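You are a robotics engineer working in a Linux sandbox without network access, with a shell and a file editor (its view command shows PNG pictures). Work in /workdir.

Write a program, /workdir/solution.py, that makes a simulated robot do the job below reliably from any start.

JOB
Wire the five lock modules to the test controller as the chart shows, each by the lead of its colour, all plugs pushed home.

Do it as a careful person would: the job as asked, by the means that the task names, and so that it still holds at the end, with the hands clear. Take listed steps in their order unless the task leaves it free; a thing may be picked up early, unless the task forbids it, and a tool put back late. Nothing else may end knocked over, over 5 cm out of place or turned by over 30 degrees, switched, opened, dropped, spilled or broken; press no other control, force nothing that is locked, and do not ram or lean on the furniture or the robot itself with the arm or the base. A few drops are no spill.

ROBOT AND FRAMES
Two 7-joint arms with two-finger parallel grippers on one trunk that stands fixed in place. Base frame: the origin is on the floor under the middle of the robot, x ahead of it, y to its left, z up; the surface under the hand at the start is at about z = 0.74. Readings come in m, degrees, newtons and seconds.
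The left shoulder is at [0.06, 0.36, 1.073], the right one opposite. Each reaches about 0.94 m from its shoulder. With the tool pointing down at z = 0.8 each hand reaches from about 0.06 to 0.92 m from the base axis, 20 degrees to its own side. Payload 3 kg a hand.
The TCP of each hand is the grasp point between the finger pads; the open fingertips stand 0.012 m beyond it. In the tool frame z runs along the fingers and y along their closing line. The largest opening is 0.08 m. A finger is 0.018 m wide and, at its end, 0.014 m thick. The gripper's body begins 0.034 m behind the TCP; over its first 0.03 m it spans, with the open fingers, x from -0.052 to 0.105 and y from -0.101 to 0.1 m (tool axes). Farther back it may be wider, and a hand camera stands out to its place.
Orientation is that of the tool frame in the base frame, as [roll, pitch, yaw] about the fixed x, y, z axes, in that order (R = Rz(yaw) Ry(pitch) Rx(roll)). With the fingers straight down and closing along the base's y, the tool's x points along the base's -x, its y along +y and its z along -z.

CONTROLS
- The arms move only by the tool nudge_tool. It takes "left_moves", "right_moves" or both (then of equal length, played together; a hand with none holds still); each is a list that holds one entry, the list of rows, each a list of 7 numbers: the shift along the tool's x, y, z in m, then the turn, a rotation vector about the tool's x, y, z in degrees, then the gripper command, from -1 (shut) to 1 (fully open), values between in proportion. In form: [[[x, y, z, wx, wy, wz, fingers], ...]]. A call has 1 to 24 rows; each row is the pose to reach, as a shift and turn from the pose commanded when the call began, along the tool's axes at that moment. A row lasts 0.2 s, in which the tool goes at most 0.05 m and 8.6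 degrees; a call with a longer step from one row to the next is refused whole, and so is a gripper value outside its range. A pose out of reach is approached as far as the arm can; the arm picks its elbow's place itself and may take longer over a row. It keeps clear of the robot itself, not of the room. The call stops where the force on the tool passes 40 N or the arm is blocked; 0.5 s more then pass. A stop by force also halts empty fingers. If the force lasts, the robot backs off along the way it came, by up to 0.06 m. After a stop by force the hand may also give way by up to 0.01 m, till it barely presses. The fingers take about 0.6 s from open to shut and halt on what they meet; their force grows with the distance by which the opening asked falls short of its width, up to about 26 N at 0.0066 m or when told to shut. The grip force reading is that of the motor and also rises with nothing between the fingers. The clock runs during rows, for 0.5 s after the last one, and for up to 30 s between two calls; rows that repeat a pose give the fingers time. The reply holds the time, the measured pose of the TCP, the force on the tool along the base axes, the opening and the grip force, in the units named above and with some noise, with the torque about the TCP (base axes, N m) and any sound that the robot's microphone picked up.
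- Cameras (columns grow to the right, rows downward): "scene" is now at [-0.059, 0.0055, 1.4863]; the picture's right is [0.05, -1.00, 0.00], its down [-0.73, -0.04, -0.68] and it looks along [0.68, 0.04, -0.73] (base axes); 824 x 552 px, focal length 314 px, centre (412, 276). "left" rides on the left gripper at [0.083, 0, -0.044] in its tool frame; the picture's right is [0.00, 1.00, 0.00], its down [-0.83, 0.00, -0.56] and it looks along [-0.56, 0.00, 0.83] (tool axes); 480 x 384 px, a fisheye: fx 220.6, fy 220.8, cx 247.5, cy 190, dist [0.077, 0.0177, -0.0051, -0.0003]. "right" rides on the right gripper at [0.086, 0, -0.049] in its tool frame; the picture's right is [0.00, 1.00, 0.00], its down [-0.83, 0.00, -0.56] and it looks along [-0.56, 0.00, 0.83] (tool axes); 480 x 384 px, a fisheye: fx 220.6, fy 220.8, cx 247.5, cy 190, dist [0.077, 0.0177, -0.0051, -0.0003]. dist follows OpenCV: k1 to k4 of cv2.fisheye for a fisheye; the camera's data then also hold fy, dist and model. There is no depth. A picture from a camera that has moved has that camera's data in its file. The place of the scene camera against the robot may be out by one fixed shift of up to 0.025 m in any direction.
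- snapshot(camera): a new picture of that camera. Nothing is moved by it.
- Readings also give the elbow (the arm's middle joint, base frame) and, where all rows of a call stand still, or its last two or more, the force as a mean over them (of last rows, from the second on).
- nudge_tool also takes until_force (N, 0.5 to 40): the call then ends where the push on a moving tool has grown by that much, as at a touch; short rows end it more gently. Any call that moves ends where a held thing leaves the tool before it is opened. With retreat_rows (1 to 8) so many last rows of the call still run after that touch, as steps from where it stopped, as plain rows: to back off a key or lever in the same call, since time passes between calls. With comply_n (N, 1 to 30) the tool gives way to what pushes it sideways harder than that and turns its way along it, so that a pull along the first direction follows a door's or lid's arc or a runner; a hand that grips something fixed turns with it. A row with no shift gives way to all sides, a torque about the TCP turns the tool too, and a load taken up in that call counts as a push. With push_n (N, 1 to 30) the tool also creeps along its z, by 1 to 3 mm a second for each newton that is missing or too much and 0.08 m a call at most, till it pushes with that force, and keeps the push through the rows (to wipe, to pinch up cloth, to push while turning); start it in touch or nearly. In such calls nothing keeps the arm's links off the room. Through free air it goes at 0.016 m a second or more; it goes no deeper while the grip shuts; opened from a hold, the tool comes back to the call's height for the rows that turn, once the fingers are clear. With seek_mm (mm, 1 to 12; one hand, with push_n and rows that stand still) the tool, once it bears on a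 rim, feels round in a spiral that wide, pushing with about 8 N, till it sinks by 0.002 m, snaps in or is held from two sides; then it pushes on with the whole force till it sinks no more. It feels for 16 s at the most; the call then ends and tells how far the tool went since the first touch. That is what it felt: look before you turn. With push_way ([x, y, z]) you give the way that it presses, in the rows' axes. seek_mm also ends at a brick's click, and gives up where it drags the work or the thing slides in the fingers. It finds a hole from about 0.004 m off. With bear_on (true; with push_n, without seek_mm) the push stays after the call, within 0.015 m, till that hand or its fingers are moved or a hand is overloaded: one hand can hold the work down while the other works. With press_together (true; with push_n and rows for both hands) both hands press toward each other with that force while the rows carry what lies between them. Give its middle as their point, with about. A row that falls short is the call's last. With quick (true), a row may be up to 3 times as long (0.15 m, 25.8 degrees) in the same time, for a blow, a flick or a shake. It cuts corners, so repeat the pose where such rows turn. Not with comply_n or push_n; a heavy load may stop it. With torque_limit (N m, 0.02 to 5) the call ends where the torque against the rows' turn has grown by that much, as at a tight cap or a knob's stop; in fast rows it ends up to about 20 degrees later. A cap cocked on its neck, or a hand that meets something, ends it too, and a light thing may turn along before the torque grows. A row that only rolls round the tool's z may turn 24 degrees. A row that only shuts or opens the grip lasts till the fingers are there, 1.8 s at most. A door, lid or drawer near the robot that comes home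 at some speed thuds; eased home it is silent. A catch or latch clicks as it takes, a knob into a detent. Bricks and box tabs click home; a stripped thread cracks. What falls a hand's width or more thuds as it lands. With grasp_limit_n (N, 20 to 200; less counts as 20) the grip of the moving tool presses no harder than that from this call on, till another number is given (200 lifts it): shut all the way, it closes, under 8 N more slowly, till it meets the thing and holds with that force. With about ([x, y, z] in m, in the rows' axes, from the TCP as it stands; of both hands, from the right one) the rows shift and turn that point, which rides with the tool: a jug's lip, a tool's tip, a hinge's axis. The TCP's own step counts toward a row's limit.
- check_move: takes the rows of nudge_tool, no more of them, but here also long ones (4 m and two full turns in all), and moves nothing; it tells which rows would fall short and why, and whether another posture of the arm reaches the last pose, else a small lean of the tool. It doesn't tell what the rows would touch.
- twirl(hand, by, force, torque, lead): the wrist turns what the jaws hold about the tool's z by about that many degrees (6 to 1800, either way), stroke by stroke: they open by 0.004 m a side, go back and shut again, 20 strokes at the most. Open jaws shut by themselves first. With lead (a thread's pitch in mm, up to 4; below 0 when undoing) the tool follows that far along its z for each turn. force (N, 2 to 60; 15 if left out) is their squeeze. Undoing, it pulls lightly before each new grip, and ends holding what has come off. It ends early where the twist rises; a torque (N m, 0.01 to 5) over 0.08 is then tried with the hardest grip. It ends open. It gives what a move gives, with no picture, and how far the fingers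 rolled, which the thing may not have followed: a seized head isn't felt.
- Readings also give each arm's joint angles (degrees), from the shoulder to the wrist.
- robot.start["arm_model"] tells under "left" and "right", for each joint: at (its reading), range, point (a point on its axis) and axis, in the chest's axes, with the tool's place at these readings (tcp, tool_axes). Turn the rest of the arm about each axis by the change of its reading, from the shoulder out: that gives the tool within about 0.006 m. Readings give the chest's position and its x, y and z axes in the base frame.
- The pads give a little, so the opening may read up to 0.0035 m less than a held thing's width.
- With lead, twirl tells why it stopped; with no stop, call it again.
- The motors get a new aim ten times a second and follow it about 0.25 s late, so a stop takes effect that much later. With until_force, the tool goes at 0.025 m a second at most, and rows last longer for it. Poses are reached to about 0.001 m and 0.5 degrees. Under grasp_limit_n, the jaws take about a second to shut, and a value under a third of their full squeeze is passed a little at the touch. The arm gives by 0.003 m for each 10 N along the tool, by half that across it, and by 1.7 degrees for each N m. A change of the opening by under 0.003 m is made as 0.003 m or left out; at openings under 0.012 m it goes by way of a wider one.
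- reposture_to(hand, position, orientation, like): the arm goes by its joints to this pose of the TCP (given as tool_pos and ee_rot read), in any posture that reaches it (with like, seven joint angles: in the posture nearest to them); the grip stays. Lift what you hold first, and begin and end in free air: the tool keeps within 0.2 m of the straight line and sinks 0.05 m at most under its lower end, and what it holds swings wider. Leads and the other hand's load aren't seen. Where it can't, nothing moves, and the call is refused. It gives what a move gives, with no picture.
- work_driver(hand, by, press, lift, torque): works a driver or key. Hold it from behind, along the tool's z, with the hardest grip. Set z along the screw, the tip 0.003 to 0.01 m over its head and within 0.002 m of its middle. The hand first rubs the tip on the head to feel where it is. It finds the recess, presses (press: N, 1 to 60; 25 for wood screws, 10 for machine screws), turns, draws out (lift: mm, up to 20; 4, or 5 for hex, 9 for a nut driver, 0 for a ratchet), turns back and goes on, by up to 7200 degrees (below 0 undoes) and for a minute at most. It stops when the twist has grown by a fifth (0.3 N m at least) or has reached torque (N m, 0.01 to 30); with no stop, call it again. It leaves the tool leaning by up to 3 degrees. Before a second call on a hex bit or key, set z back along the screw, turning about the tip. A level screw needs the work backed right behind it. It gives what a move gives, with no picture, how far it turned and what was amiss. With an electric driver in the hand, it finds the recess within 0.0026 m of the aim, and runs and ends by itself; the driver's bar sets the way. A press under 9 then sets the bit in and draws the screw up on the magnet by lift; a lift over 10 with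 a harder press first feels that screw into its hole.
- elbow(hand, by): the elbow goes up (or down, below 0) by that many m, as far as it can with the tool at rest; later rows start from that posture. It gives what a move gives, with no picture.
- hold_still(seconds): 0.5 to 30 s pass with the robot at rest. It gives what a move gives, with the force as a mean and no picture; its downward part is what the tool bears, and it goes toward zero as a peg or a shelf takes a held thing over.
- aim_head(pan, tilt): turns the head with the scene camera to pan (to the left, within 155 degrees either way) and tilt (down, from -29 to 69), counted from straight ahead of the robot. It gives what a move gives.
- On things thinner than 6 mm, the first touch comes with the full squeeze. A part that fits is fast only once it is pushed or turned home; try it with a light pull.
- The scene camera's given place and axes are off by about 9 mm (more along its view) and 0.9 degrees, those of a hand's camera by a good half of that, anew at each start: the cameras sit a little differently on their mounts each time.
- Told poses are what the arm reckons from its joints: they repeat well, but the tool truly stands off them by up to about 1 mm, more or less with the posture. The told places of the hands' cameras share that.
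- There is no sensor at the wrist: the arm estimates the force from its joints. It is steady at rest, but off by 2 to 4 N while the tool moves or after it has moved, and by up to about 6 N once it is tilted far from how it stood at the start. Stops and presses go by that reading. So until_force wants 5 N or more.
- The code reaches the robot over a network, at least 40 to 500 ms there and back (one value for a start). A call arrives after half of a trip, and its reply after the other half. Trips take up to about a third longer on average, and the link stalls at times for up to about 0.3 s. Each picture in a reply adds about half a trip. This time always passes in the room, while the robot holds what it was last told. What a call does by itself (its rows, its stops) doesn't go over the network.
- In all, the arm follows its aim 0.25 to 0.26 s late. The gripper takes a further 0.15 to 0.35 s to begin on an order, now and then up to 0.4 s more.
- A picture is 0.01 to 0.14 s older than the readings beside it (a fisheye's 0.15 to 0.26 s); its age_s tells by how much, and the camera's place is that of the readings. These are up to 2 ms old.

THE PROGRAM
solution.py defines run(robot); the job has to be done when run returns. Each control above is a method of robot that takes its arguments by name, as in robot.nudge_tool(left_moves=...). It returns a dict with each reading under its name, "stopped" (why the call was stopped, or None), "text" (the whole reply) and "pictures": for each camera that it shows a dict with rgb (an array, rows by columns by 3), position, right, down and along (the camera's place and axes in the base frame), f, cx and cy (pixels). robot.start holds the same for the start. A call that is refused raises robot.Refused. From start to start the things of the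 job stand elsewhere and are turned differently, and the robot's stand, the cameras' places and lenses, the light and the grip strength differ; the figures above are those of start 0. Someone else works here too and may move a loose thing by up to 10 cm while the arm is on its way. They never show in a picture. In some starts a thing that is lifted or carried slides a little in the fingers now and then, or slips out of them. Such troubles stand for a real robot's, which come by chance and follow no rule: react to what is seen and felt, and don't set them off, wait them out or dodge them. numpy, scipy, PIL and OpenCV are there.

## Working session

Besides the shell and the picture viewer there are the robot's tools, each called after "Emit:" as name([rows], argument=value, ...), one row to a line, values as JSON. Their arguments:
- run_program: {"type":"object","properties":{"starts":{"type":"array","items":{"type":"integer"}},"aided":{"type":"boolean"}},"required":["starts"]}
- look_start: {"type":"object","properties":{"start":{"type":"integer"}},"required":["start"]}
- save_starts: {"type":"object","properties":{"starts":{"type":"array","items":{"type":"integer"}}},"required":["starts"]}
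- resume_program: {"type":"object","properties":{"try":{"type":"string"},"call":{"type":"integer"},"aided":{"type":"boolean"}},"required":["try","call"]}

Start 0 reads:
time: 0.0
left_tool_pos: [0.5785, 0.1531, 1.0809]
left_ee_rot: [180.0, 0.0, 180.0]
left_force: [0.0, 0.0, 0.0]
left_wrist_torque: [0.0, 0.0, 0.0]
left_grip_width: 0.0801
left_grip_force: 0.0
left_joint angles: [17.8, 1.4, 4.0, 115.3, -0.1, 63.3, 21.8]
left_elbow: [0.144, 0.327, 1.387]
right_tool_pos: [0.5623, -0.2295, 1.1023]
right_ee_rot: [179.9, -0.1, 179.9]
right_force: [0.0, 0.0, 0.0]
right_wrist_torque: [0.0, 0.0, 0.0]
right_grip_width: 0.0801
right_grip_force: 0.1
right_joint angles: [8.8, -6.2, 5.6, 121.1, 0.7, 65.2, 14.1]
right_elbow: [0.1059, -0.345, 1.396]
chest position: [-0.0001, -0.0001, 1.0732]
chest axes: [[1.0, 0.0, 0.0], [0.0, 1.0, 0.0], [0.0, 0.0, 1.0]]
head pan, tilt: [3.0, 47.2]
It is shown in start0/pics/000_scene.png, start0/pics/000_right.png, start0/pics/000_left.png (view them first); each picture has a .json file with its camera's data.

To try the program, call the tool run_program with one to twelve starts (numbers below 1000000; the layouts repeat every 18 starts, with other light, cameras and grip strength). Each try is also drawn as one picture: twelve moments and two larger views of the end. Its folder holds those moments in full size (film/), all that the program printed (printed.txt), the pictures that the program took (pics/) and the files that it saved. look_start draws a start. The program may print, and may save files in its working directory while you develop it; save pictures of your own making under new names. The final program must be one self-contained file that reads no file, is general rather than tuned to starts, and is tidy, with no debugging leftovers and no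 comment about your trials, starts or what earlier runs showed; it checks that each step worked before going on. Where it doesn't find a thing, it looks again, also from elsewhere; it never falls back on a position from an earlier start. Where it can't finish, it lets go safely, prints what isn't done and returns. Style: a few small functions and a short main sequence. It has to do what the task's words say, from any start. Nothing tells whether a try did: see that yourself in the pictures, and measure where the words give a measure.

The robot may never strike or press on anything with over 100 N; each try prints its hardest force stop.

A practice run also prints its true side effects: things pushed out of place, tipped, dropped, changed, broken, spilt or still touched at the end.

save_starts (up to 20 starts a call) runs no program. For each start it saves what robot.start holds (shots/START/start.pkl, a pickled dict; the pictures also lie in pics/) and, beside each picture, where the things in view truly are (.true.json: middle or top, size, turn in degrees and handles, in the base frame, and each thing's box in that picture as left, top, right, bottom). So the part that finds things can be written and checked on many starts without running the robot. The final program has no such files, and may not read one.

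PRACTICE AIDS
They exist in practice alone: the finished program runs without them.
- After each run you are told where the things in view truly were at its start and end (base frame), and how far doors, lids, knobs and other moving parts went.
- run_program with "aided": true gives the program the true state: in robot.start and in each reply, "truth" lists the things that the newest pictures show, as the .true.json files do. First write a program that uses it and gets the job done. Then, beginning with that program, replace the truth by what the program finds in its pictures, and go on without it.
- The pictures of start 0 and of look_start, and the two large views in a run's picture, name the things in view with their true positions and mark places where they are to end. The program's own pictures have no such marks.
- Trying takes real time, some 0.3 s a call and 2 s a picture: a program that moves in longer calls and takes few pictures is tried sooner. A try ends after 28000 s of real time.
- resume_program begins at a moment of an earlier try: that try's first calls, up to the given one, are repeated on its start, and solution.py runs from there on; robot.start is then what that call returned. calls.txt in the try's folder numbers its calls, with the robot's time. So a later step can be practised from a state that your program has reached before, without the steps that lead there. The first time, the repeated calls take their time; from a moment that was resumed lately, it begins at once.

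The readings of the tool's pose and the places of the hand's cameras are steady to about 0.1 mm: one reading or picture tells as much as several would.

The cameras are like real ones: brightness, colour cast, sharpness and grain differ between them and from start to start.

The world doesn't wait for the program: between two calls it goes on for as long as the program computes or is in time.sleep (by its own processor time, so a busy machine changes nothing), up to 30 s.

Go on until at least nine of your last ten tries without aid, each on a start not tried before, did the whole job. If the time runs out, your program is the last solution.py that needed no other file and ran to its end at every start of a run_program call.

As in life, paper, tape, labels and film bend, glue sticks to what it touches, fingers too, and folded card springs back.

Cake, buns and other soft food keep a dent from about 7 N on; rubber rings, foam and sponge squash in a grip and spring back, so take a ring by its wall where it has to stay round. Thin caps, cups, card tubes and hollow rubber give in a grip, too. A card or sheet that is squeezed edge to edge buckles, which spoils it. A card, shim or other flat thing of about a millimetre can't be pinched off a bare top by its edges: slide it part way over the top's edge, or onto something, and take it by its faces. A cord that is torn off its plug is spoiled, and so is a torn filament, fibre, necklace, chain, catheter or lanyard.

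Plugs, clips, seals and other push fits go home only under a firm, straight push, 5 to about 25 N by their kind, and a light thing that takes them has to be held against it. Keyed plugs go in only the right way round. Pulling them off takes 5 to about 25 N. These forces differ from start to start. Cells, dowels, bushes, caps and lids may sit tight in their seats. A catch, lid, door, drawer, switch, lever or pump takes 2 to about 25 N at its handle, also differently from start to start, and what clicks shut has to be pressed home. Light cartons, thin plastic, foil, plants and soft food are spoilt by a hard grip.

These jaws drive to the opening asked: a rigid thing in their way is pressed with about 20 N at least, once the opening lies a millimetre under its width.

```bash
cd /workdir; ls -laR . | head -50; cat start0/pics/*.json; nproc; free -g; python3 -c "import cv2, numpy, scipy, sys; print(cv2.__version__, numpy.__version__, scipy.__version__, sys.version)"
```

```text
.:
total 16
drwxr-xr-x  4 agent agent 4096 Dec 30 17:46 .
drwxr-xr-x 22 root  root  4096 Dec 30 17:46 ..
drwxr-xr-x  2 agent agent 4096 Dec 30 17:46 pics
drwxr-xr-x  3 agent agent 4096 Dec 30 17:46 start0

./pics:
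total 8
drwxr-xr-x 2 agent agent 4096 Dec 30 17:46 .
drwxr-xr-x 4 agent agent 4096 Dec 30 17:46 ..

./start0:
total 12
drwxr-xr-x 3 agent agent 4096 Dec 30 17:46 .
drwxr-xr-x 4 agent agent 4096 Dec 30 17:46 ..
drwxr-xr-x 2 agent agent 4096 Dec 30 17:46 pics

./start0/pics:
total 1320
drwxr-xr-x 2 agent agent   4096 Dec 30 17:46 .
drwxr-xr-x 3 agent agent   4096 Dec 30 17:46 ..
-rw-r--r-- 1 agent agent    272 Jan  1  1970 000_left.json
-rw-r--r-- 1 agent agent 305479 Jan  1  1970 000_left.png
-rw-r--r-- 1 agent agent    271 Jan  1  1970 000_right.json
-rw-r--r-- 1 agent agent 293070 Jan  1  1970 000_right.png
-rw-r--r-- 1 agent agent    198 Jan  1  1970 000_scene.json
-rw-r--r-- 1 agent agent 726562 Jan  1  1970 000_scene.png
{"position": [0.4951, 0.1527, 1.1242], "right": [0.0017, 1.0, -0.0007], "down": [0.8274, -0.001, 0.5617], "along": [0.5617, -0.0015, -0.8274], "f": 220.6, "cx": 247.5, "cy": 190.0, "fy": 220.8, "dist": [0.077, 0.0177, -0.0051, -0.0003], "model": "fisheye", "age_s": 0.226}{"position": [0.4768, -0.2295, 1.1508], "right": [0.0033, 1.0, 0.0003], "down": [0.828, -0.0029, 0.5608], "along": [0.5608, -0.0016, -0.828], "f": 220.6, "cx": 247.5, "cy": 190.0, "fy": 220.8, "dist": [0.077, 0.0177, -0.0051, -0.0003], "model": "fisheye", "age_s": 0.236}{"position": [-0.059, 0.0055, 1.4863], "right": [0.0522, -0.9986, 0.0], "down": [-0.7326, -0.0383, -0.6796], "along": [0.6787, 0.0355, -0.7336], "f": 313.6, "cx": 412.0, "cy": 276.0, "age_s": 0.037}2
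               total        used        free      shared  buff/cache   available
Mem:               3           0           3           0           0           3
Swap:              0           0           0
4.12.0 2.3.5 1.16.1 3.13.15 (main, Aug  5 2026, 12:25:43) [GCC 15.3.0]
```

View /workdir/start0/pics/000_scene.png

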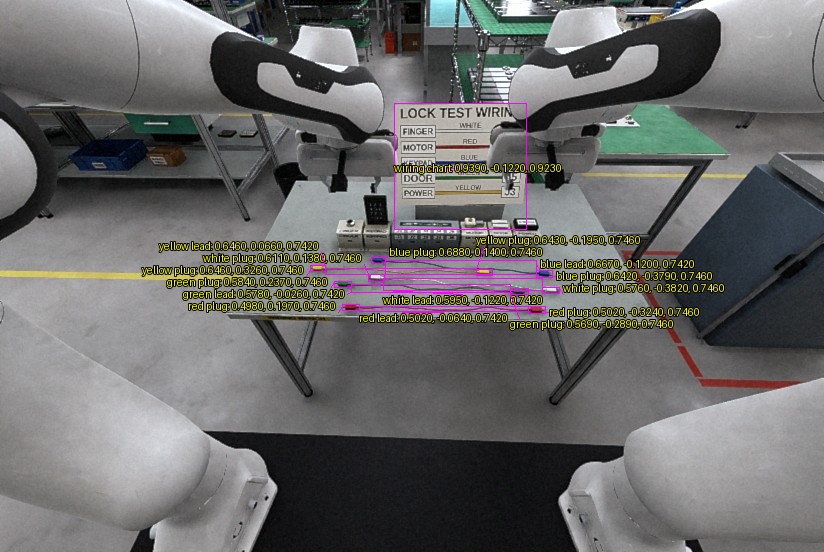

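View /workdir/start0/pics/000_right.png

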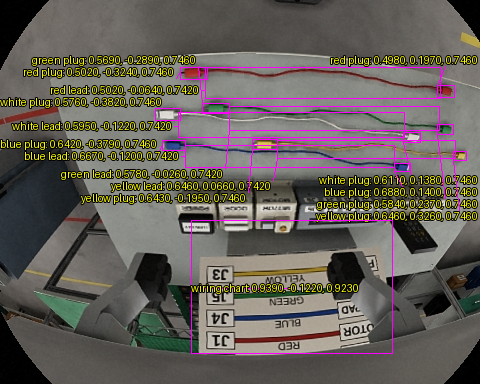

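View /workdir/start0/pics/000_left.png

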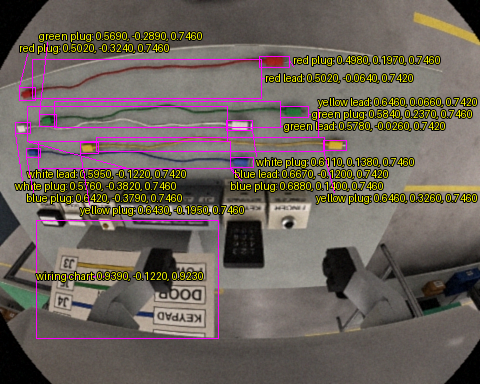

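Emit:
save_starts(starts=[0,1,2,3,4,5,6,7,8,9,10,11,12,13,14,15,16,17])

```text
shots/0: start.pkl, pics/000_scene.true.json, pics/000_right.true.json, pics/000_left.true.json
shots/1: start.pkl, pics/000_scene.true.json, pics/000_right.true.json, pics/000_left.true.json
shots/2: start.pkl, pics/000_scene.true.json, pics/000_right.true.json, pics/000_left.true.json
shots/3: start.pkl, pics/000_scene.true.json, pics/000_right.true.json, pics/000_left.true.json
shots/4: start.pkl, pics/000_scene.true.json, pics/000_right.true.json, pics/000_left.true.json
shots/5: start.pkl, pics/000_scene.true.json, pics/000_right.true.json, pics/000_left.true.json
shots/6: start.pkl, pics/000_scene.true.json, pics/000_right.true.json, pics/000_left.true.json
shots/7: start.pkl, pics/000_scene.true.json, pics/000_right.true.json, pics/000_left.true.json
shots/8: start.pkl, pics/000_scene.true.json, pics/000_right.true.json, pics/000_left.true.json
shots/9: start.pkl, pics/000_scene.true.json, pics/000_right.true.json, pics/000_left.true.json
shots/10: start.pkl, pics/000_scene.true.json, pics/000_right.true.json, pics/000_left.true.json
shots/11: start.pkl, pics/000_scene.true.json, pics/000_right.true.json, pics/000_left.true.json
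shots/12: start.pkl, pics/000_scene.true.json, pics/000_right.true.json, pics/000_left.true.json
shots/13: start.pkl, pics/000_scene.true.json, pics/000_right.true.json, pics/000_left.true.json
shots/14: start.pkl, pics/000_scene.true.json, pics/000_right.true.json, pics/000_left.true.json
shots/15: start.pkl, pics/000_scene.true.json, pics/000_right.true.json, pics/000_left.true.json
shots/16: start.pkl, pics/000_scene.true.json, pics/000_right.true.json, pics/000_left.true.json
shots/17: start.pkl, pics/000_scene.true.json, pics/000_right.true.json, pics/000_left.true.json
```

```bash
cd /workdir; ls shots/0 shots/0/pics; cat shots/0/pics/000_scene.true.json; echo; python3 -c "
import pickle
s=pickle.load(open('shots/0/start.pkl','rb'))
for k,v in s.items():
    if k=='pictures':
        for c,p in v.items(): print(c,{a:(b.shape if a=='rgb' else b) for a,b in p.items()})
    else: print(k,v)
"
```

```text
shots/0:
pics
start.pkl

shots/0/pics:
000_left.json
000_left.png
000_left.true.json
000_right.json
000_right.png
000_right.true.json
000_scene.json
000_scene.png
000_scene.true.json
{"time_s": 0.0, "things": [{"name": "white lead", "centre": [0.595, -0.122, 0.742], "corners": [[0.61, 0.116, 0.746], [0.61, 0.116, 0.746], [0.578, -0.36, 0.746], [0.578, -0.36, 0.746]], "top_z": 0.746, "box": [383, 278, 542, 290]}, {"name": "white plug", "centre": [0.611, 0.138, 0.746], "size": [0.016, 0.012, 0.047], "yaw": -4.0, "tilt": 90, "foot_top_z": [0.74, 0.752], "box": [368, 274, 384, 281]}, {"name": "white plug", "centre": [0.576, -0.382, 0.746], "size": [0.016, 0.012, 0.047], "yaw": 176.0, "tilt": 90, "foot_top_z": [0.74, 0.752], "box": [542, 287, 559, 293]}, {"name": "red lead", "centre": [0.502, -0.064, 0.742], "corners": [[0.502, -0.303, 0.746], [0.498, 0.175, 0.746], [0.498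, 0.175, 0.746], [0.502, -0.303, 0.746]], "top_z": 0.746, "box": [359, 306, 528, 311]}, {"name": "red plug", "centre": [0.498, 0.197, 0.746], "size": [0.016, 0.012, 0.048], "yaw": 1.0, "tilt": 90, "foot_top_z": [0.74, 0.752], "box": [342, 304, 359, 310]}, {"name": "red plug", "centre": [0.502, -0.324, 0.746], "size": [0.016, 0.012, 0.048], "yaw": -179.0, "tilt": 90, "foot_top_z": [0.74, 0.752], "box": [528, 306, 545, 313]}, {"name": "blue lead", "centre": [0.667, -0.12, 0.742], "corners": [[0.686, 0.118, 0.746], [0.686, 0.118, 0.746], [0.644, -0.358, 0.746], [0.644, -0.358, 0.746]], "top_z": 0.746, "box": [385, 260, 536, 274]}, {"name": "blue plug", "centre": [0.688, 0.14, 0.746], "size": [0.016, 0.012, 0.047], "yaw": -5.0, "tilt": 90, "foot_top_z": [0.74, 0.752], "box": [371, 257, 385, 263]}, {"name": "blue plug", "centre": [0.642, -0.379, 0.746], "size": [0.016, 0.012, 0.047], "yaw": 175.0, "tilt": 90, "foot_top_z": [0.74, 0.752], "box": [536, 270, 552, 277]}, {"name": "green lead", "centre": [0.578, -0.026, 0.742], "corners": [[0.57, -0.265, 0.746], [0.583, 0.213, 0.746], [0.583, 0.213, 0.746], [0.57, -0.265, 0.746]], "top_z": 0.746, "box": [351, 284, 510, 292]}, {"name": "green plug", "centre": [0.584, 0.237, 0.746], "size": [0.016, 0.012, 0.052], "yaw": -2.0, "tilt": 90, "foot_top_z": [0.74, 0.752], "box": [334, 281, 351, 287]}, {"name": "green plug", "centre": [0.569, -0.289, 0.746], "size": [0.016, 0.012, 0.052], "yaw": 178.0, "tilt": 90, "foot_top_z": [0.74, 0.752], "box": [510, 288, 528, 294]}, {"name": "yellow lead", "centre": [0.646, 0.066, 0.742], "corners": [[0.643, -0.173, 0.746], [0.646, 0.305, 0.746], [0.646, 0.305, 0.746], [0.643, -0.173, 0.746]], "top_z": 0.746, "box": [325, 268, 476, 274]}, {"name": "yellow plug", "centre": [0.646, 0.326, 0.746], "size":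 [0.016, 0.012, 0.048], "yaw": 0.0, "tilt": 90, "foot_top_z": [0.74, 0.752], "box": [310, 265, 325, 271]}, {"name": "yellow plug", "centre": [0.643, -0.195, 0.746], "size": [0.016, 0.012, 0.048], "yaw": 180.0, "tilt": 90, "foot_top_z": [0.74, 0.752], "box": [476, 269, 492, 275]}, {"name": "wiring chart", "centre": [0.939, -0.122, 0.923], "size": [0.42, 0.17, 0.365], "yaw": -87.0, "tilt": 0, "foot_top_z": [0.74, 1.105], "box": [394, 103, 526, 229]}]}
stopped None
text time: 0.0
left_tool_pos: [0.5785, 0.1531, 1.0809]
left_ee_rot: [180.0, 0.0, 180.0]
left_force: [0.0, 0.0, 0.0]
left_wrist_torque: [0.0, 0.0, 0.0]
left_grip_width: 0.0801
left_grip_force: 0.0
left_joint angles: [17.8, 1.4, 4.0, 115.3, -0.1, 63.3, 21.8]
left_elbow: [0.144, 0.327, 1.387]
right_tool_pos: [0.5623, -0.2295, 1.1023]
right_ee_rot: [179.9, -0.1, 179.9]
right_force: [0.0, 0.0, 0.0]
right_wrist_torque: [0.0, 0.0, 0.0]
right_grip_width: 0.0801
right_grip_force: 0.1
right_joint angles: [8.8, -6.2, 5.6, 121.1, 0.7, 65.2, 14.1]
right_elbow: [0.1059, -0.345, 1.396]
chest position: [-0.0001, -0.0001, 1.0732]
chest axes: [[1.0, 0.0, 0.0], [0.0, 1.0, 0.0], [0.0, 0.0, 1.0]]
head pan, tilt: [3.0, 47.2]
time 0.0
left_tool_pos [0.5785, 0.1531, 1.0809]
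left_ee_rot [180.0, 0.0, 180.0]
left_force [0.0, 0.0, 0.0]
left_wrist_torque [0.0, 0.0, 0.0]
left_grip_width 0.0801
left_grip_force 0.0
left_joint angles [17.8, 1.4, 4.0, 115.3, -0.1, 63.3, 21.8]
left_elbow [0.144, 0.327, 1.387]
right_tool_pos [0.5623, -0.2295, 1.1023]
right_ee_rot [179.9, -0.1, 179.9]
right_force [0.0, 0.0, 0.0]
right_wrist_torque [0.0, 0.0, 0.0]
right_grip_width 0.0801
right_grip_force 0.1
right_joint angles [8.8, -6.2, 5.6, 121.1, 0.7, 65.2, 14.1]
right_elbow [0.1059, -0.345, 1.396]
chest position [-0.0001, -0.0001, 1.0732]
chest axes [[1.0, 0.0, 0.0], [0.0, 1.0, 0.0], [0.0, 0.0, 1.0]]
head pan, tilt [3.0, 47.2]
scene {'position': array([-0.059 ,  0.0055,  1.4863]), 'right': array([ 0.0522, -0.9986,  0.    ]), 'down': array([-0.7326, -0.0383, -0.6796]), 'along': array([ 0.6787,  0.0355, -0.7336]), 'f': 313.6, 'cx': 412.0, 'cy': 276.0, 'age_s': 0.037, 'rgb': (552, 824, 3)}
right {'position': array([ 0.4768, -0.2295,  1.1508]), 'right': array([3.3e-03, 1.0e+00, 3.0e-04]), 'down': array([ 0.828 , -0.0029,  0.5608]), 'along': array([ 0.5608, -0.0016, -0.828 ]), 'f': 220.6, 'cx': 247.5, 'cy': 190.0, 'fy': 220.8, 'dist': array([ 0.077 ,  0.0177, -0.0051, -0.0003]), 'model': 'fisheye', 'age_s': 0.236, 'rgb': (384, 480, 3)}
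left {'position': array([0.4951, 0.1527, 1.1242]), 'right': array([ 1.7e-03,  1.0e+00, -7.0e-04]), 'down': array([ 0.8274, -0.001 ,  0.5617]), 'along': array([ 0.5617, -0.0015, -0.8274]), 'f': 220.6, 'cx': 247.5, 'cy': 190.0, 'fy': 220.8, 'dist': array([ 0.077 ,  0.0177, -0.0051, -0.0003]), 'model': 'fisheye', 'age_s': 0.226, 'rgb': (384, 480, 3)}
arm_model {'left': {'at': [17.82, 1.41, 3.97, 115.33, -0.12, 63.27, 21.85], 'range': [[-164.0, 164.0], [-99.0, 99.0], [-164.0, 164.0], [6.0, 174.0], [-164.0, 164.0], [-33.0, 179.0], [-209.0, 119.0]], 'point': [[0.06, 0.36, 0.0], [0.06, 0.36, 0.0], [0.0674, 0.3576, 0.3159], [0.144, 0.327, 0.3139], [0.4968, 0.1858, 0.2148], [0.4968, 0.1858, 0.2148], [0.5785, 0.1531, 0.1078]], 'axis': [[0.0, 0.0, -1.0], [0.306, 0.952, 0.0], [-0.0234, 0.0075, -0.9997], [0.3711, 0.9286, -0.0017], [-0.829, 0.3322, 0.4499], [0.372, 0.9283, 0.0001], [0.0001, -0.0001, 1.0]], 'slides': [False, False, False, False, False, False, False], 'tcp': [0.5785, 0.1531, 0.0078], 'tool_axes': [[-1.0, -0.0002, 0.0001], [-0.0002, 1.0, 0.0001], [-0.0001, 0.0001, -1.0]]}, 'right': {'at': [8.77, -6.21, 5.57, 121.08, 0.74, 65.16, 14.07], 'range': [[-164.0, 164.0], [-99.0, 99.0], [-164.0, 164.0], [6.0, 174.0], [-164.0, 164.0], [-33.0, 179.0], [-209.0, 119.0]], 'point': [[0.06, -0.36, 0.0], [0.06, -0.36, 0.0], [0.0262, -0.3652, 0.3141], [0.1057, -0.3449, 0.323], [0.4771, -0.2511, 0.2362], [0.4771, -0.2511, 0.2362], [0.5623, -0.2297, 0.1292]], 'axis': [[0.0, 0.0, 1.0], [-0.1524, 0.9883, 0.0], [-0.1069, -0.0165, 0.9941], [-0.247, 0.969, -0.0105], [0.8801, 0.2198, -0.4209], [-0.2417, 0.9703, 0.0012], [-0.0012, 0.001, -1.0]], 'slides': [False, False, False, False, False, False, False], 'tcp': [0.5622, -0.2296, 0.0292], 'tool_axes': [[-1.0, 0.0014, 0.0012], [0.0014, 1.0, 0.001],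 [-0.0012, 0.001, -1.0]]}}
```

View /workdir/shots/0/pics/000_scene.png

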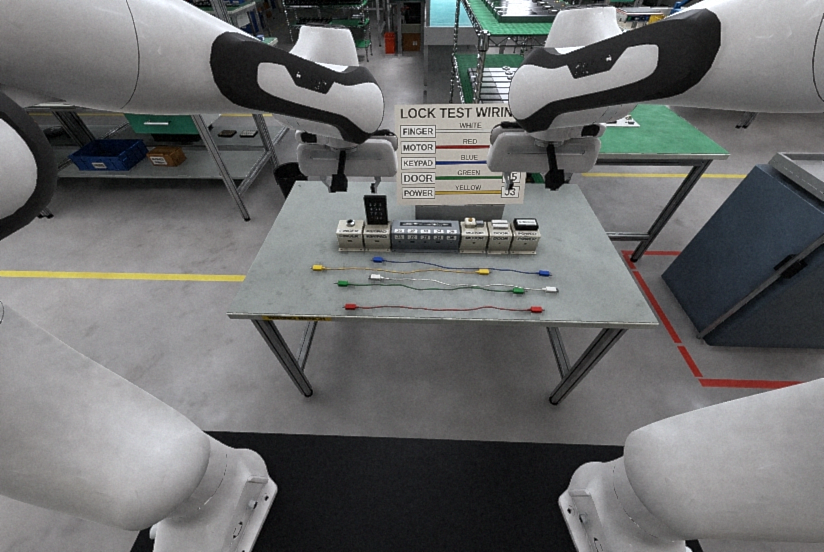

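```bash
cd /workdir; mkdir -p v; cat > mont.py <<'E'
import cv2, numpy as np, sys
def mont(ims, cols):
    h=max(i.shape[0] for i in ims); w=max(i.shape[1] for i in ims)
    rows=(len(ims)+cols-1)//cols
    out=np.zeros((rows*h,cols*w,3),np.uint8)
    for k,i in enumerate(ims):
        if i.ndim==2: i=cv2.cvtColor(i,cv2.COLOR_GRAY2BGR)
        out[(k//cols)*h:(k//cols)*h+i.shape[0],(k%cols)*w:(k%cols)*w+i.shape[1]]=i
    return out
E
python3 -c "
from mont import *
for g in range(3):
    ims=[]
    for s in range(g*6,g*6+6):
        im=cv2.imread(f'shots/{s}/pics/000_scene.png')[60:360,210:660]
        im=cv2.resize(im,None,fx=1.5,fy=1.5,interpolation=cv2.INTER_CUBIC)
        cv2.putText(im,str(s),(5,25),0,1,(0,255,255),2)
        ims.append(im)
    cv2.imwrite(f'v/m{g}.png',mont(ims,3))
"
python3 -c "
import json,pickle
for s in range(18):
    st=pickle.load(open(f'shots/{s}/start.pkl','rb'))
    print(s,st['left_tool_pos'],st['right_tool_pos'],st['head pan, tilt'],st['chest position'], st['scene']['position'] if 'scene' in st else '')
    for t in json.load(open(f'shots/{s}/pics/000_scene.true.json'))['things']:
        if 'lead' not in t['name']: print('   ',t['name'],t['centre'],t['size'],t['yaw'],t['foot_top_z'])
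" | head -230
```

```text
0 [0.5785, 0.1531, 1.0809] [0.5623, -0.2295, 1.1023] [3.0, 47.2] [-0.0001, -0.0001, 1.0732] 
    white plug [0.611, 0.138, 0.746] [0.016, 0.012, 0.047] -4.0 [0.74, 0.752]
    white plug [0.576, -0.382, 0.746] [0.016, 0.012, 0.047] 176.0 [0.74, 0.752]
    red plug [0.498, 0.197, 0.746] [0.016, 0.012, 0.048] 1.0 [0.74, 0.752]
    red plug [0.502, -0.324, 0.746] [0.016, 0.012, 0.048] -179.0 [0.74, 0.752]
    blue plug [0.688, 0.14, 0.746] [0.016, 0.012, 0.047] -5.0 [0.74, 0.752]
    blue plug [0.642, -0.379, 0.746] [0.016, 0.012, 0.047] 175.0 [0.74, 0.752]
    green plug [0.584, 0.237, 0.746] [0.016, 0.012, 0.052] -2.0 [0.74, 0.752]
    green plug [0.569, -0.289, 0.746] [0.016, 0.012, 0.052] 178.0 [0.74, 0.752]
    yellow plug [0.646, 0.326, 0.746] [0.016, 0.012, 0.048] 0.0 [0.74, 0.752]
    yellow plug [0.643, -0.195, 0.746] [0.016, 0.012, 0.048] 180.0 [0.74, 0.752]
    wiring chart [0.939, -0.122, 0.923] [0.42, 0.17, 0.365] -87.0 [0.74, 1.105]
1 [0.6209, 0.3015, 1.059] [0.5334, -0.1975, 1.0366] [5.9, 51.3] [-0.0, 0.0001, 1.073] 
    white plug [0.451, 0.223, 0.746] [0.016, 0.012, 0.047] 1.0 [0.74, 0.752]
    white plug [0.456, -0.298, 0.746] [0.016, 0.012, 0.047] -179.0 [0.74, 0.752]
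    red plug [0.374, 0.23, 0.746] [0.016, 0.012, 0.048] 3.0 [0.74, 0.752]
    red plug [0.405, -0.291, 0.746] [0.016, 0.012, 0.048] -176.0 [0.74, 0.752]
    blue plug [0.534, 0.25, 0.746] [0.016, 0.012, 0.047] 0.0 [0.74, 0.752]
    blue plug [0.538, -0.271, 0.746] [0.016, 0.012, 0.047] -180.0 [0.74, 0.752]
    green plug [0.439, 0.324, 0.746] [0.016, 0.012, 0.052] -4.0 [0.74, 0.752]
    green plug [0.428, -0.202, 0.746] [0.016, 0.012, 0.052] 179.0 [0.74, 0.752]
    yellow plug [0.51, 0.353, 0.746] [0.016, 0.012, 0.048] -2.0 [0.74, 0.752]
    yellow plug [0.488, -0.168, 0.746] [0.016, 0.012, 0.048] 178.0 [0.74, 0.752]
    wiring chart [0.824, 0.002, 0.923] [0.42, 0.17, 0.365] -93.0 [0.74, 1.105]
2 [0.4961, 0.1698, 1.0434] [0.527, -0.4063, 1.1054] [-7.2, 49.2] [-0.0002, -0.0001, 1.0731] 
    white plug [0.548, 0.056, 0.746] [0.016, 0.012, 0.047] 3.0 [0.74, 0.752]
    white plug [0.574, -0.465, 0.746] [0.016, 0.012, 0.047] -177.0 [0.74, 0.752]
    red plug [0.433, 0.213, 0.746] [0.016, 0.012, 0.048] 22.0 [0.74, 0.752]
    red plug [0.466, -0.299, 0.746] [0.016, 0.012, 0.048] 178.0 [0.74, 0.752]
    blue plug [0.646, 0.168, 0.746] [0.016, 0.012, 0.047] -1.0 [0.74, 0.752]
    blue plug [0.638, -0.352, 0.746] [0.016, 0.012, 0.047] 179.0 [0.74, 0.752]
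    green plug [0.482, 0.308, 0.746] [0.016, 0.012, 0.052] 5.0 [0.74, 0.752]
    green plug [0.527, -0.217, 0.746] [0.016, 0.012, 0.052] -175.0 [0.74, 0.752]
    yellow plug [0.545, 0.236, 0.746] [0.016, 0.012, 0.048] 6.0 [0.74, 0.752]
    yellow plug [0.602, -0.282, 0.746] [0.016, 0.012, 0.048] -174.0 [0.74, 0.752]
3 [0.439, 0.2914, 1.0935] [0.5566, -0.2313, 1.0658] [1.4, 50.4] [-0.0002, -0.0002, 1.0727] 
    white plug [0.473, 0.226, 0.746] [0.016, 0.012, 0.047] -3.0 [0.74, 0.753]
    white plug [0.445, -0.293, 0.746] [0.016, 0.012, 0.047] 178.0 [0.74, 0.752]
    red plug [0.463, 0.334, 0.746] [0.016, 0.012, 0.048] -1.0 [0.74, 0.752]
    red plug [0.375, -0.174, 0.746] [0.016, 0.012, 0.048] 170.0 [0.74, 0.752]
    blue plug [0.548, 0.267, 0.746] [0.016, 0.012, 0.047] -3.0 [0.74, 0.752]
    blue plug [0.519, -0.253, 0.746] [0.016, 0.012, 0.047] 177.0 [0.74, 0.752]
    green plug [0.433, 0.242, 0.746] [0.016, 0.012, 0.052] -3.0 [0.739, 0.753]
    green plug [0.402, -0.282, 0.746] [0.016, 0.012, 0.052] -179.0 [0.74, 0.752]
    yellow plug [0.507, 0.294, 0.746] [0.016, 0.012, 0.048] -10.0 [0.74, 0.752]
    yellow plug [0.436, -0.214, 0.746] [0.016, 0.012, 0.048] -170.0 [0.74, 0.752]
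    wiring chart [0.82, -0.045, 0.923] [0.42, 0.17, 0.365] -85.0 [0.74, 1.105]
4 [0.6355, 0.2833, 1.0649] [0.5609, -0.2488, 1.0802] [-1.6, 51.5] [-0.0001, -0.0, 1.073] 
    white plug [0.448, 0.197, 0.746] [0.016, 0.012, 0.047] 2.0 [0.74, 0.752]
    white plug [0.466, -0.323, 0.746] [0.016, 0.012, 0.047] -178.0 [0.74, 0.752]
    red plug [0.385, 0.193, 0.746] [0.016, 0.012, 0.048] 3.0 [0.74, 0.752]
    red plug [0.409, -0.328, 0.746] [0.016, 0.012, 0.048] -177.0 [0.74, 0.752]
    blue plug [0.555, 0.221, 0.746] [0.016, 0.012, 0.047] 0.0 [0.74, 0.752]
    blue plug [0.553, -0.3, 0.746] [0.016, 0.012, 0.047] 180.0 [0.74, 0.752]
    green plug [0.422, 0.417, 0.746] [0.016, 0.012, 0.052] -1.0 [0.74, 0.752]
    green plug [0.414, -0.109, 0.746] [0.016, 0.012, 0.052] 179.0 [0.74, 0.752]
    yellow plug [0.521, 0.264, 0.746] [0.016, 0.012, 0.048] -2.0 [0.74, 0.752]
    yellow plug [0.503, -0.257, 0.746] [0.016, 0.012, 0.048] 178.0 [0.74, 0.752]
    wiring chart [0.795, -0.048, 0.923] [0.42, 0.17, 0.365] -88.0 [0.74, 1.105]
5 [0.5784, 0.1749, 1.0615] [0.5254, -0.2241, 1.0182] [-2.3, 46.9] [0.0002, 0.0, 1.073] 
    white plug [0.574, 0.1, 0.746] [0.016, 0.012, 0.047] 5.0 [0.739, 0.753]
    white plug [0.621, -0.418, 0.746] [0.016, 0.012, 0.047] -175.0 [0.74, 0.752]
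    red plug [0.477, 0.131, 0.746] [0.016, 0.012, 0.048] 9.0 [0.74, 0.752]
    red plug [0.487, -0.383, 0.746] [0.016, 0.012, 0.048] 179.0 [0.74, 0.752]
    blue plug [0.657, 0.188, 0.746] [0.016, 0.012, 0.047] 0.0 [0.74, 0.752]
    blue plug [0.656, -0.333, 0.746] [0.016, 0.012, 0.047] 180.0 [0.74, 0.752]
    green plug [0.506, 0.23, 0.746] [0.016, 0.012, 0.052] -5.0 [0.74, 0.752]
    green plug [0.464, -0.287, 0.746] [0.016, 0.012, 0.052] -180.0 [0.74, 0.752]
    yellow plug [0.619, 0.214, 0.746] [0.016, 0.012, 0.048] -8.0 [0.74, 0.752]
    yellow plug [0.518, -0.297, 0.746] [0.016, 0.012, 0.048] 169.0 [0.74, 0.752]
    wiring chart [0.876, -0.075, 0.923] [0.42, 0.17, 0.365] -88.0 [0.74, 1.105]
6 [0.6057, 0.2068, 1.0593] [0.5455, -0.2282, 1.0733] [-1.1, 44.8] [-0.0002, -0.0001, 1.0729] 
    white plug [0.621, 0.117, 0.746] [0.016, 0.012, 0.047] -8.0 [0.74, 0.752]
    white plug [0.585, -0.403, 0.746] [0.016, 0.012, 0.047] 176.0 [0.74, 0.752]
    red plug [0.512, 0.274, 0.746] [0.016, 0.012, 0.048] 2.0 [0.74, 0.752]
    red plug [0.525, -0.248, 0.746] [0.016, 0.012, 0.048] -178.0 [0.74, 0.752]
    blue plug [0.676, 0.134, 0.746] [0.016, 0.012, 0.047] -2.0 [0.74, 0.752]
    blue plug [0.657, -0.386, 0.746] [0.016, 0.012, 0.047] 178.0 [0.74, 0.752]
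    green plug [0.561, 0.338, 0.746] [0.016, 0.012, 0.052] 3.0 [0.74, 0.752]
    green plug [0.58, -0.188, 0.746] [0.016, 0.012, 0.052] -178.0 [0.74, 0.752]
    yellow plug [0.628, 0.205, 0.746] [0.016, 0.012, 0.048] 8.0 [0.74, 0.752]
    yellow plug [0.627, -0.316, 0.746] [0.016, 0.012, 0.048] 180.0 [0.74, 0.752]
7 [0.5254, 0.1318, 1.0122] [0.6023, -0.3455, 1.0649] [-4.6, 48.7] [0.0002, -0.0001, 1.073] 
    white plug [0.56, 0.14, 0.746] [0.016, 0.012, 0.047] 4.0 [0.74, 0.752]
    white plug [0.601, -0.379, 0.746] [0.016, 0.012, 0.047] -174.0 [0.74, 0.752]
    red plug [0.48, 0.233, 0.746] [0.016, 0.012, 0.048] 0.0 [0.74, 0.752]
    red plug [0.482, -0.289, 0.746] [0.016, 0.012, 0.048] -180.0 [0.74, 0.752]
    blue plug [0.651, 0.215, 0.746] [0.016, 0.012, 0.047] 0.0 [0.74, 0.752]
    blue plug [0.649, -0.306, 0.746] [0.016, 0.012, 0.047] 180.0 [0.74, 0.752]
    green plug [0.539, 0.353, 0.746] [0.016, 0.012, 0.052] -3.0 [0.74, 0.752]
    green plug [0.514, -0.172, 0.746] [0.016, 0.012, 0.052] 177.0 [0.74, 0.752]
    yellow plug [0.597, 0.29, 0.746] [0.016, 0.012, 0.048] 1.0 [0.74, 0.752]
    yellow plug [0.607, -0.231, 0.746] [0.016, 0.012, 0.048] -177.0 [0.74, 0.752]
    wiring chart [0.921, 0.068, 0.923] [0.42, 0.17, 0.365] -86.0 [0.74, 1.105]
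8 [0.5593, 0.2061, 1.016] [0.5022, -0.2087, 1.0073] [-2.9, 47.0] [-0.0, 0.0001, 1.073] 
    white plug [0.608, 0.141, 0.746] [0.016, 0.012, 0.047] 11.0 [0.74, 0.752]
    white plug [0.706, -0.37, 0.746] [0.016, 0.012, 0.047] -170.0 [0.74, 0.752]
    red plug [0.556, 0.177, 0.746] [0.016, 0.012, 0.048] 22.0 [0.74, 0.752]
    red plug [0.515, -0.327, 0.746] [0.016, 0.012, 0.048] 177.0 [0.74, 0.752]
    blue plug [0.684, 0.211, 0.746] [0.016, 0.012, 0.047] -3.0 [0.74, 0.752]
    blue plug [0.65, -0.308, 0.746] [0.016, 0.012, 0.047] 170.0 [0.74, 0.752]
    green plug [0.517, 0.294, 0.746] [0.016, 0.012, 0.052] 7.0 [0.74, 0.752]
    green plug [0.579, -0.226, 0.746] [0.016, 0.012, 0.052] -173.0 [0.74, 0.752]
    yellow plug [0.631, 0.385, 0.746] [0.016, 0.012, 0.048] 2.0 [0.74, 0.752]
    yellow plug [0.611, -0.133, 0.746] [0.016, 0.012, 0.048] 167.0 [0.74, 0.752]
    wiring chart [0.939, 0.127, 0.923] [0.42, 0.17, 0.365] -90.0 [0.74, 1.105]
9 [0.4057, 0.0646, 1.0745] [0.4879, -0.3087, 1.0569] [-13.0, 52.1] [0.0001, 0.0001, 1.073] 
    white plug [0.463, 0.03, 0.746] [0.016, 0.012, 0.047] 9.0 [0.739, 0.754]
    white plug [0.523, -0.485, 0.746] [0.016, 0.012, 0.047] -171.0 [0.74, 0.752]
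    red plug [0.387, 0.025, 0.746] [0.016, 0.012, 0.048] 9.0 [0.74, 0.752]
    red plug [0.469, -0.49, 0.746] [0.016, 0.012, 0.048] -171.0 [0.74, 0.752]
    blue plug [0.546, 0.134, 0.746] [0.016, 0.012, 0.047] 0.0 [0.74, 0.752]
    blue plug [0.542, -0.387, 0.746] [0.016, 0.012, 0.047] 180.0 [0.74, 0.752]
    green plug [0.464, 0.251, 0.746] [0.016, 0.012, 0.052] -2.0 [0.74, 0.752]
    green plug [0.453, -0.274, 0.746] [0.016, 0.012, 0.052] -173.0 [0.74, 0.752]
    yellow plug [0.43, 0.163, 0.746] [0.016, 0.012, 0.048] 31.0 [0.739, 0.753]
    yellow plug [0.481, -0.332, 0.746] [0.016, 0.012, 0.048] -163.0 [0.74, 0.752]
    wiring chart [0.808, -0.115, 0.923] [0.42, 0.17, 0.365] -86.0 [0.74, 1.105]
10 [0.5129, 0.282, 1.0684] [0.6318, -0.1425, 1.053] [6.5, 50.0] [-0.0001, 0.0001, 1.0731] 
    white plug [0.501, 0.224, 0.746] [0.016, 0.012, 0.047] -1.0 [0.74, 0.752]
    white plug [0.493, -0.295, 0.746] [0.016, 0.012, 0.047] 177.0 [0.74, 0.752]
    red plug [0.433, 0.277, 0.746] [0.016, 0.012, 0.048] -3.0 [0.74, 0.752]
    red plug [0.401, -0.243, 0.746] [0.016, 0.012, 0.048] 177.0 [0.74, 0.752]
    blue plug [0.577, 0.245, 0.746] [0.016, 0.012, 0.047] -4.0 [0.74, 0.752]
    blue plug [0.544, -0.275, 0.746] [0.016, 0.012, 0.047] 176.0 [0.74, 0.752]
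    green plug [0.493, 0.327, 0.746] [0.016, 0.012, 0.052] -6.0 [0.74, 0.752]
    green plug [0.458, -0.198, 0.746] [0.016, 0.012, 0.052] 176.0 [0.74, 0.752]
    yellow plug [0.545, 0.398, 0.746] [0.016, 0.012, 0.048] -6.0 [0.74, 0.752]
    yellow plug [0.488, -0.118, 0.748] [0.016, 0.012, 0.048] 165.0 [0.739, 0.758]
    wiring chart [0.874, -0.028, 0.923] [0.42, 0.17, 0.365] -78.0 [0.74, 1.105]
11 [0.4905, 0.3007, 1.0496] [0.6594, -0.1887, 1.0312] [3.3, 45.0] [0.0001, 0.0, 1.0732] 
    white plug [0.654, 0.193, 0.75] [0.016, 0.012, 0.047] -12.0 [0.744, 0.756]
    white plug [0.632, -0.326, 0.746] [0.016, 0.012, 0.047] -179.0 [0.74, 0.752]
    red plug [0.51, 0.35, 0.746] [0.016, 0.012, 0.048] 0.0 [0.74, 0.752]
    red plug [0.512, -0.171, 0.746] [0.016, 0.012, 0.048] -180.0 [0.74, 0.752]
    blue plug [0.684, 0.306, 0.746] [0.016, 0.012, 0.047] 0.0 [0.74, 0.752]
    blue plug [0.68, -0.215, 0.746] [0.016, 0.012, 0.047] 180.0 [0.74, 0.752]
    green plug [0.655, 0.412, 0.746] [0.016, 0.012, 0.052] -4.0 [0.74, 0.752]
    green plug [0.575, -0.096, 0.746] [0.016, 0.012, 0.052] 178.0 [0.74, 0.752]
    yellow plug [0.618, 0.325, 0.746] [0.016, 0.012, 0.048] 15.0 [0.739, 0.754]
    yellow plug [0.59, -0.182, 0.746] [0.016, 0.012, 0.048] 174.0 [0.74, 0.752]
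    wiring chart [0.986, 0.084, 0.923] [0.42, 0.17, 0.365] -85.0 [0.74, 1.105]
12 [0.4961, 0.2033, 1.0986] [0.515, -0.2466, 1.0093] [-5.4, 45.9] [-0.0001, 0.0002, 1.0729] 
    white plug [0.627, 0.158, 0.746] [0.016, 0.012, 0.047] 1.0 [0.74, 0.752]
    white plug [0.637, -0.362, 0.746] [0.016, 0.012, 0.047] -179.0 [0.74, 0.752]
    red plug [0.543, 0.21, 0.746] [0.016, 0.012, 0.048] 0.0 [0.74, 0.752]
    red plug [0.54, -0.311, 0.746] [0.016, 0.012, 0.048] 180.0 [0.74, 0.752]
    blue plug [0.693, 0.196, 0.746] [0.016, 0.012, 0.047] 1.0 [0.74, 0.752]
    blue plug [0.703, -0.324, 0.746] [0.016, 0.012, 0.047] -179.0 [0.74, 0.752]
    green plug [0.613, 0.267, 0.746] [0.016, 0.012, 0.052] -3.0 [0.74, 0.752]
    green plug [0.58, -0.258, 0.746] [0.016, 0.012, 0.052] 177.0 [0.74, 0.752]
    yellow plug [0.652, 0.264, 0.746] [0.016, 0.012, 0.048] 1.0 [0.74, 0.752]
    yellow plug [0.66, -0.257, 0.746] [0.016, 0.012, 0.048] -179.0 [0.74, 0.752]
13 [0.5714, 0.3987, 1.0501] [0.5576, -0.1732, 1.1104] [10.1, 49.0] [-0.0001, -0.0, 1.0728] 
    white plug [0.524, 0.32, 0.746] [0.016, 0.012, 0.047] 0.0 [0.74, 0.752]
    white plug [0.522, -0.201, 0.746] [0.016, 0.012, 0.047] 180.0 [0.74, 0.752]
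    red plug [0.454, 0.253, 0.746] [0.016, 0.012, 0.048] 3.0 [0.74, 0.752]
    red plug [0.478, -0.268, 0.746] [0.016, 0.012, 0.048] -177.0 [0.74, 0.752]
    blue plug [0.558, 0.316, 0.746] [0.016, 0.012, 0.047] 16.0 [0.739, 0.753]
    blue plug [0.601, -0.2, 0.746] [0.016, 0.012, 0.047] -176.0 [0.74, 0.752]
    green plug [0.475, 0.464, 0.746] [0.016, 0.012, 0.052] 0.0 [0.74, 0.752]
    green plug [0.546, -0.048, 0.75] [0.016, 0.012, 0.052] -149.0 [0.743, 0.757]
    yellow plug [0.573, 0.388, 0.746] [0.016, 0.012, 0.048] -4.0 [0.74, 0.752]
    yellow plug [0.539, -0.133, 0.746] [0.016, 0.012, 0.048] 176.0 [0.74, 0.752]
    wiring chart [0.868, 0.104, 0.923] [0.42, 0.17, 0.365] -87.0 [0.74, 1.105]
14 [0.5826, 0.2143, 1.0699] [0.4918, -0.2553, 1.0632] [-1.7, 50.5] [0.0001, -0.0, 1.0729] 
    white plug [0.464, 0.112, 0.746] [0.016, 0.012, 0.047] 5.0 [0.739, 0.753]
    white plug [0.496, -0.403, 0.746] [0.016, 0.012, 0.047] -180.0 [0.74, 0.752]
    red plug [0.451, 0.09, 0.746] [0.016, 0.012, 0.048] 16.0 [0.739, 0.753]
    red plug [0.4, -0.414, 0.746] [0.016, 0.012, 0.048] 180.0 [0.74, 0.752]
    blue plug [0.52, 0.156, 0.746] [0.016, 0.012, 0.047] 2.0 [0.74, 0.752]
    blue plug [0.533, -0.365, 0.746] [0.016, 0.012, 0.047] -178.0 [0.74, 0.752]
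    green plug [0.375, 0.282, 0.746] [0.016, 0.012, 0.052] 6.0 [0.74, 0.752]
    green plug [0.429, -0.237, 0.746] [0.016, 0.012, 0.052] -179.0 [0.74, 0.752]
    yellow plug [0.474, 0.273, 0.746] [0.016, 0.012, 0.048] 0.0 [0.74, 0.752]
    yellow plug [0.456, -0.246, 0.746] [0.016, 0.012, 0.048] 168.0 [0.74, 0.752]
    wiring chart [0.855, 0.021, 0.923] [0.42, 0.17, 0.365] -98.0 [0.74, 1.105]
15 [0.6402, 0.1642, 1.1047] [0.5685, -0.343, 1.0891] [-2.0, 44.8] [0.0003, -0.0, 1.0731] 
    white plug [0.601, 0.097, 0.746] [0.016, 0.012, 0.047] 6.0 [0.74, 0.752]
    white plug [0.655, -0.421, 0.746] [0.016, 0.012, 0.047] -174.0 [0.74, 0.752]
    red plug [0.498, 0.11, 0.746] [0.016, 0.012, 0.048] 10.0 [0.74, 0.752]
    red plug [0.592, -0.4, 0.746] [0.016, 0.012, 0.048] -169.0 [0.74, 0.752]
    blue plug [0.692, 0.167, 0.746] [0.016, 0.012, 0.047] -2.0 [0.74, 0.752]
    blue plug [0.683, -0.355, 0.746] [0.016, 0.012, 0.047] -180.0 [0.74, 0.752]
    green plug [0.551, 0.235, 0.746] [0.016, 0.012, 0.052] 1.0 [0.74, 0.752]
    green plug [0.509, -0.286, 0.746] [0.016, 0.012, 0.052] 176.0 [0.74, 0.752]
    yellow plug [0.674, 0.275, 0.746] [0.016, 0.012, 0.048] -1.0 [0.74, 0.752]
    yellow plug [0.662, -0.247, 0.746] [0.016, 0.012, 0.048] 179.0 [0.74, 0.752]
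16 [0.5635, 0.1761, 1.0171] [0.5761, -0.2555, 1.0074] [-1.5, 47.3] [-0.0001, -0.0001, 1.073] 
    white plug [0.655, 0.145, 0.746] [0.016, 0.012, 0.047] 3.0 [0.74, 0.752]
    white plug [0.68, -0.376, 0.746] [0.016, 0.012, 0.047] -177.0 [0.74, 0.752]
    red plug [0.483, 0.204, 0.746] [0.016, 0.012, 0.048] 4.0 [0.74, 0.752]
    red plug [0.517, -0.316, 0.746] [0.016, 0.012, 0.048] -176.0 [0.74, 0.752]
    blue plug [0.577, 0.229, 0.746] [0.016, 0.012, 0.047] 3.0 [0.74, 0.752]
    blue plug [0.605, -0.291, 0.746] [0.016, 0.012, 0.047] -177.0 [0.74, 0.752]
    green plug [0.538, 0.398, 0.746] [0.016, 0.012, 0.052] 0.0 [0.74, 0.752]
    green plug [0.537, -0.128, 0.746] [0.016, 0.012, 0.052] -180.0 [0.74, 0.752]
    yellow plug [0.623, 0.341, 0.746] [0.016, 0.012, 0.048] -2.0 [0.74, 0.752]
    yellow plug [0.641, -0.179, 0.746] [0.016, 0.012, 0.048] -168.0 [0.74, 0.752]
    wiring chart [0.89, 0.053, 0.923] [0.42, 0.17, 0.365] -88.0 [0.74, 1.105]
17 [0.5729, 0.2455, 1.0512] [0.5812, -0.319, 1.0589] [-3.6, 45.2] [-0.0002, -0.0001, 1.0729] 
    white plug [0.62, 0.124, 0.746] [0.016, 0.012, 0.047] 1.0 [0.74, 0.752]
    white plug [0.629, -0.396, 0.746] [0.016, 0.012, 0.047] -179.0 [0.74, 0.752]
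    red plug [0.505, 0.228, 0.746] [0.016, 0.012, 0.048] 3.0 [0.74, 0.752]
    red plug [0.53, -0.293, 0.746] [0.016, 0.012, 0.048] -177.0 [0.74, 0.752]
    blue plug [0.707, 0.197, 0.746] [0.016, 0.012, 0.047] -1.0 [0.74, 0.752]
    blue plug [0.7, -0.324, 0.746] [0.016, 0.012, 0.047] 179.0 [0.74, 0.752]
    green plug [0.555, 0.219, 0.746] [0.016, 0.012, 0.052] 3.0 [0.74, 0.752]
    green plug [0.586, -0.306, 0.746] [0.016, 0.012, 0.052] -177.0 [0.74, 0.752]
    yellow plug [0.649, 0.303, 0.746] [0.016, 0.012, 0.048] 1.0 [0.74, 0.752]
    yellow plug [0.658, -0.218, 0.746] [0.016, 0.012, 0.048] -179.0 [0.74, 0.752]
```

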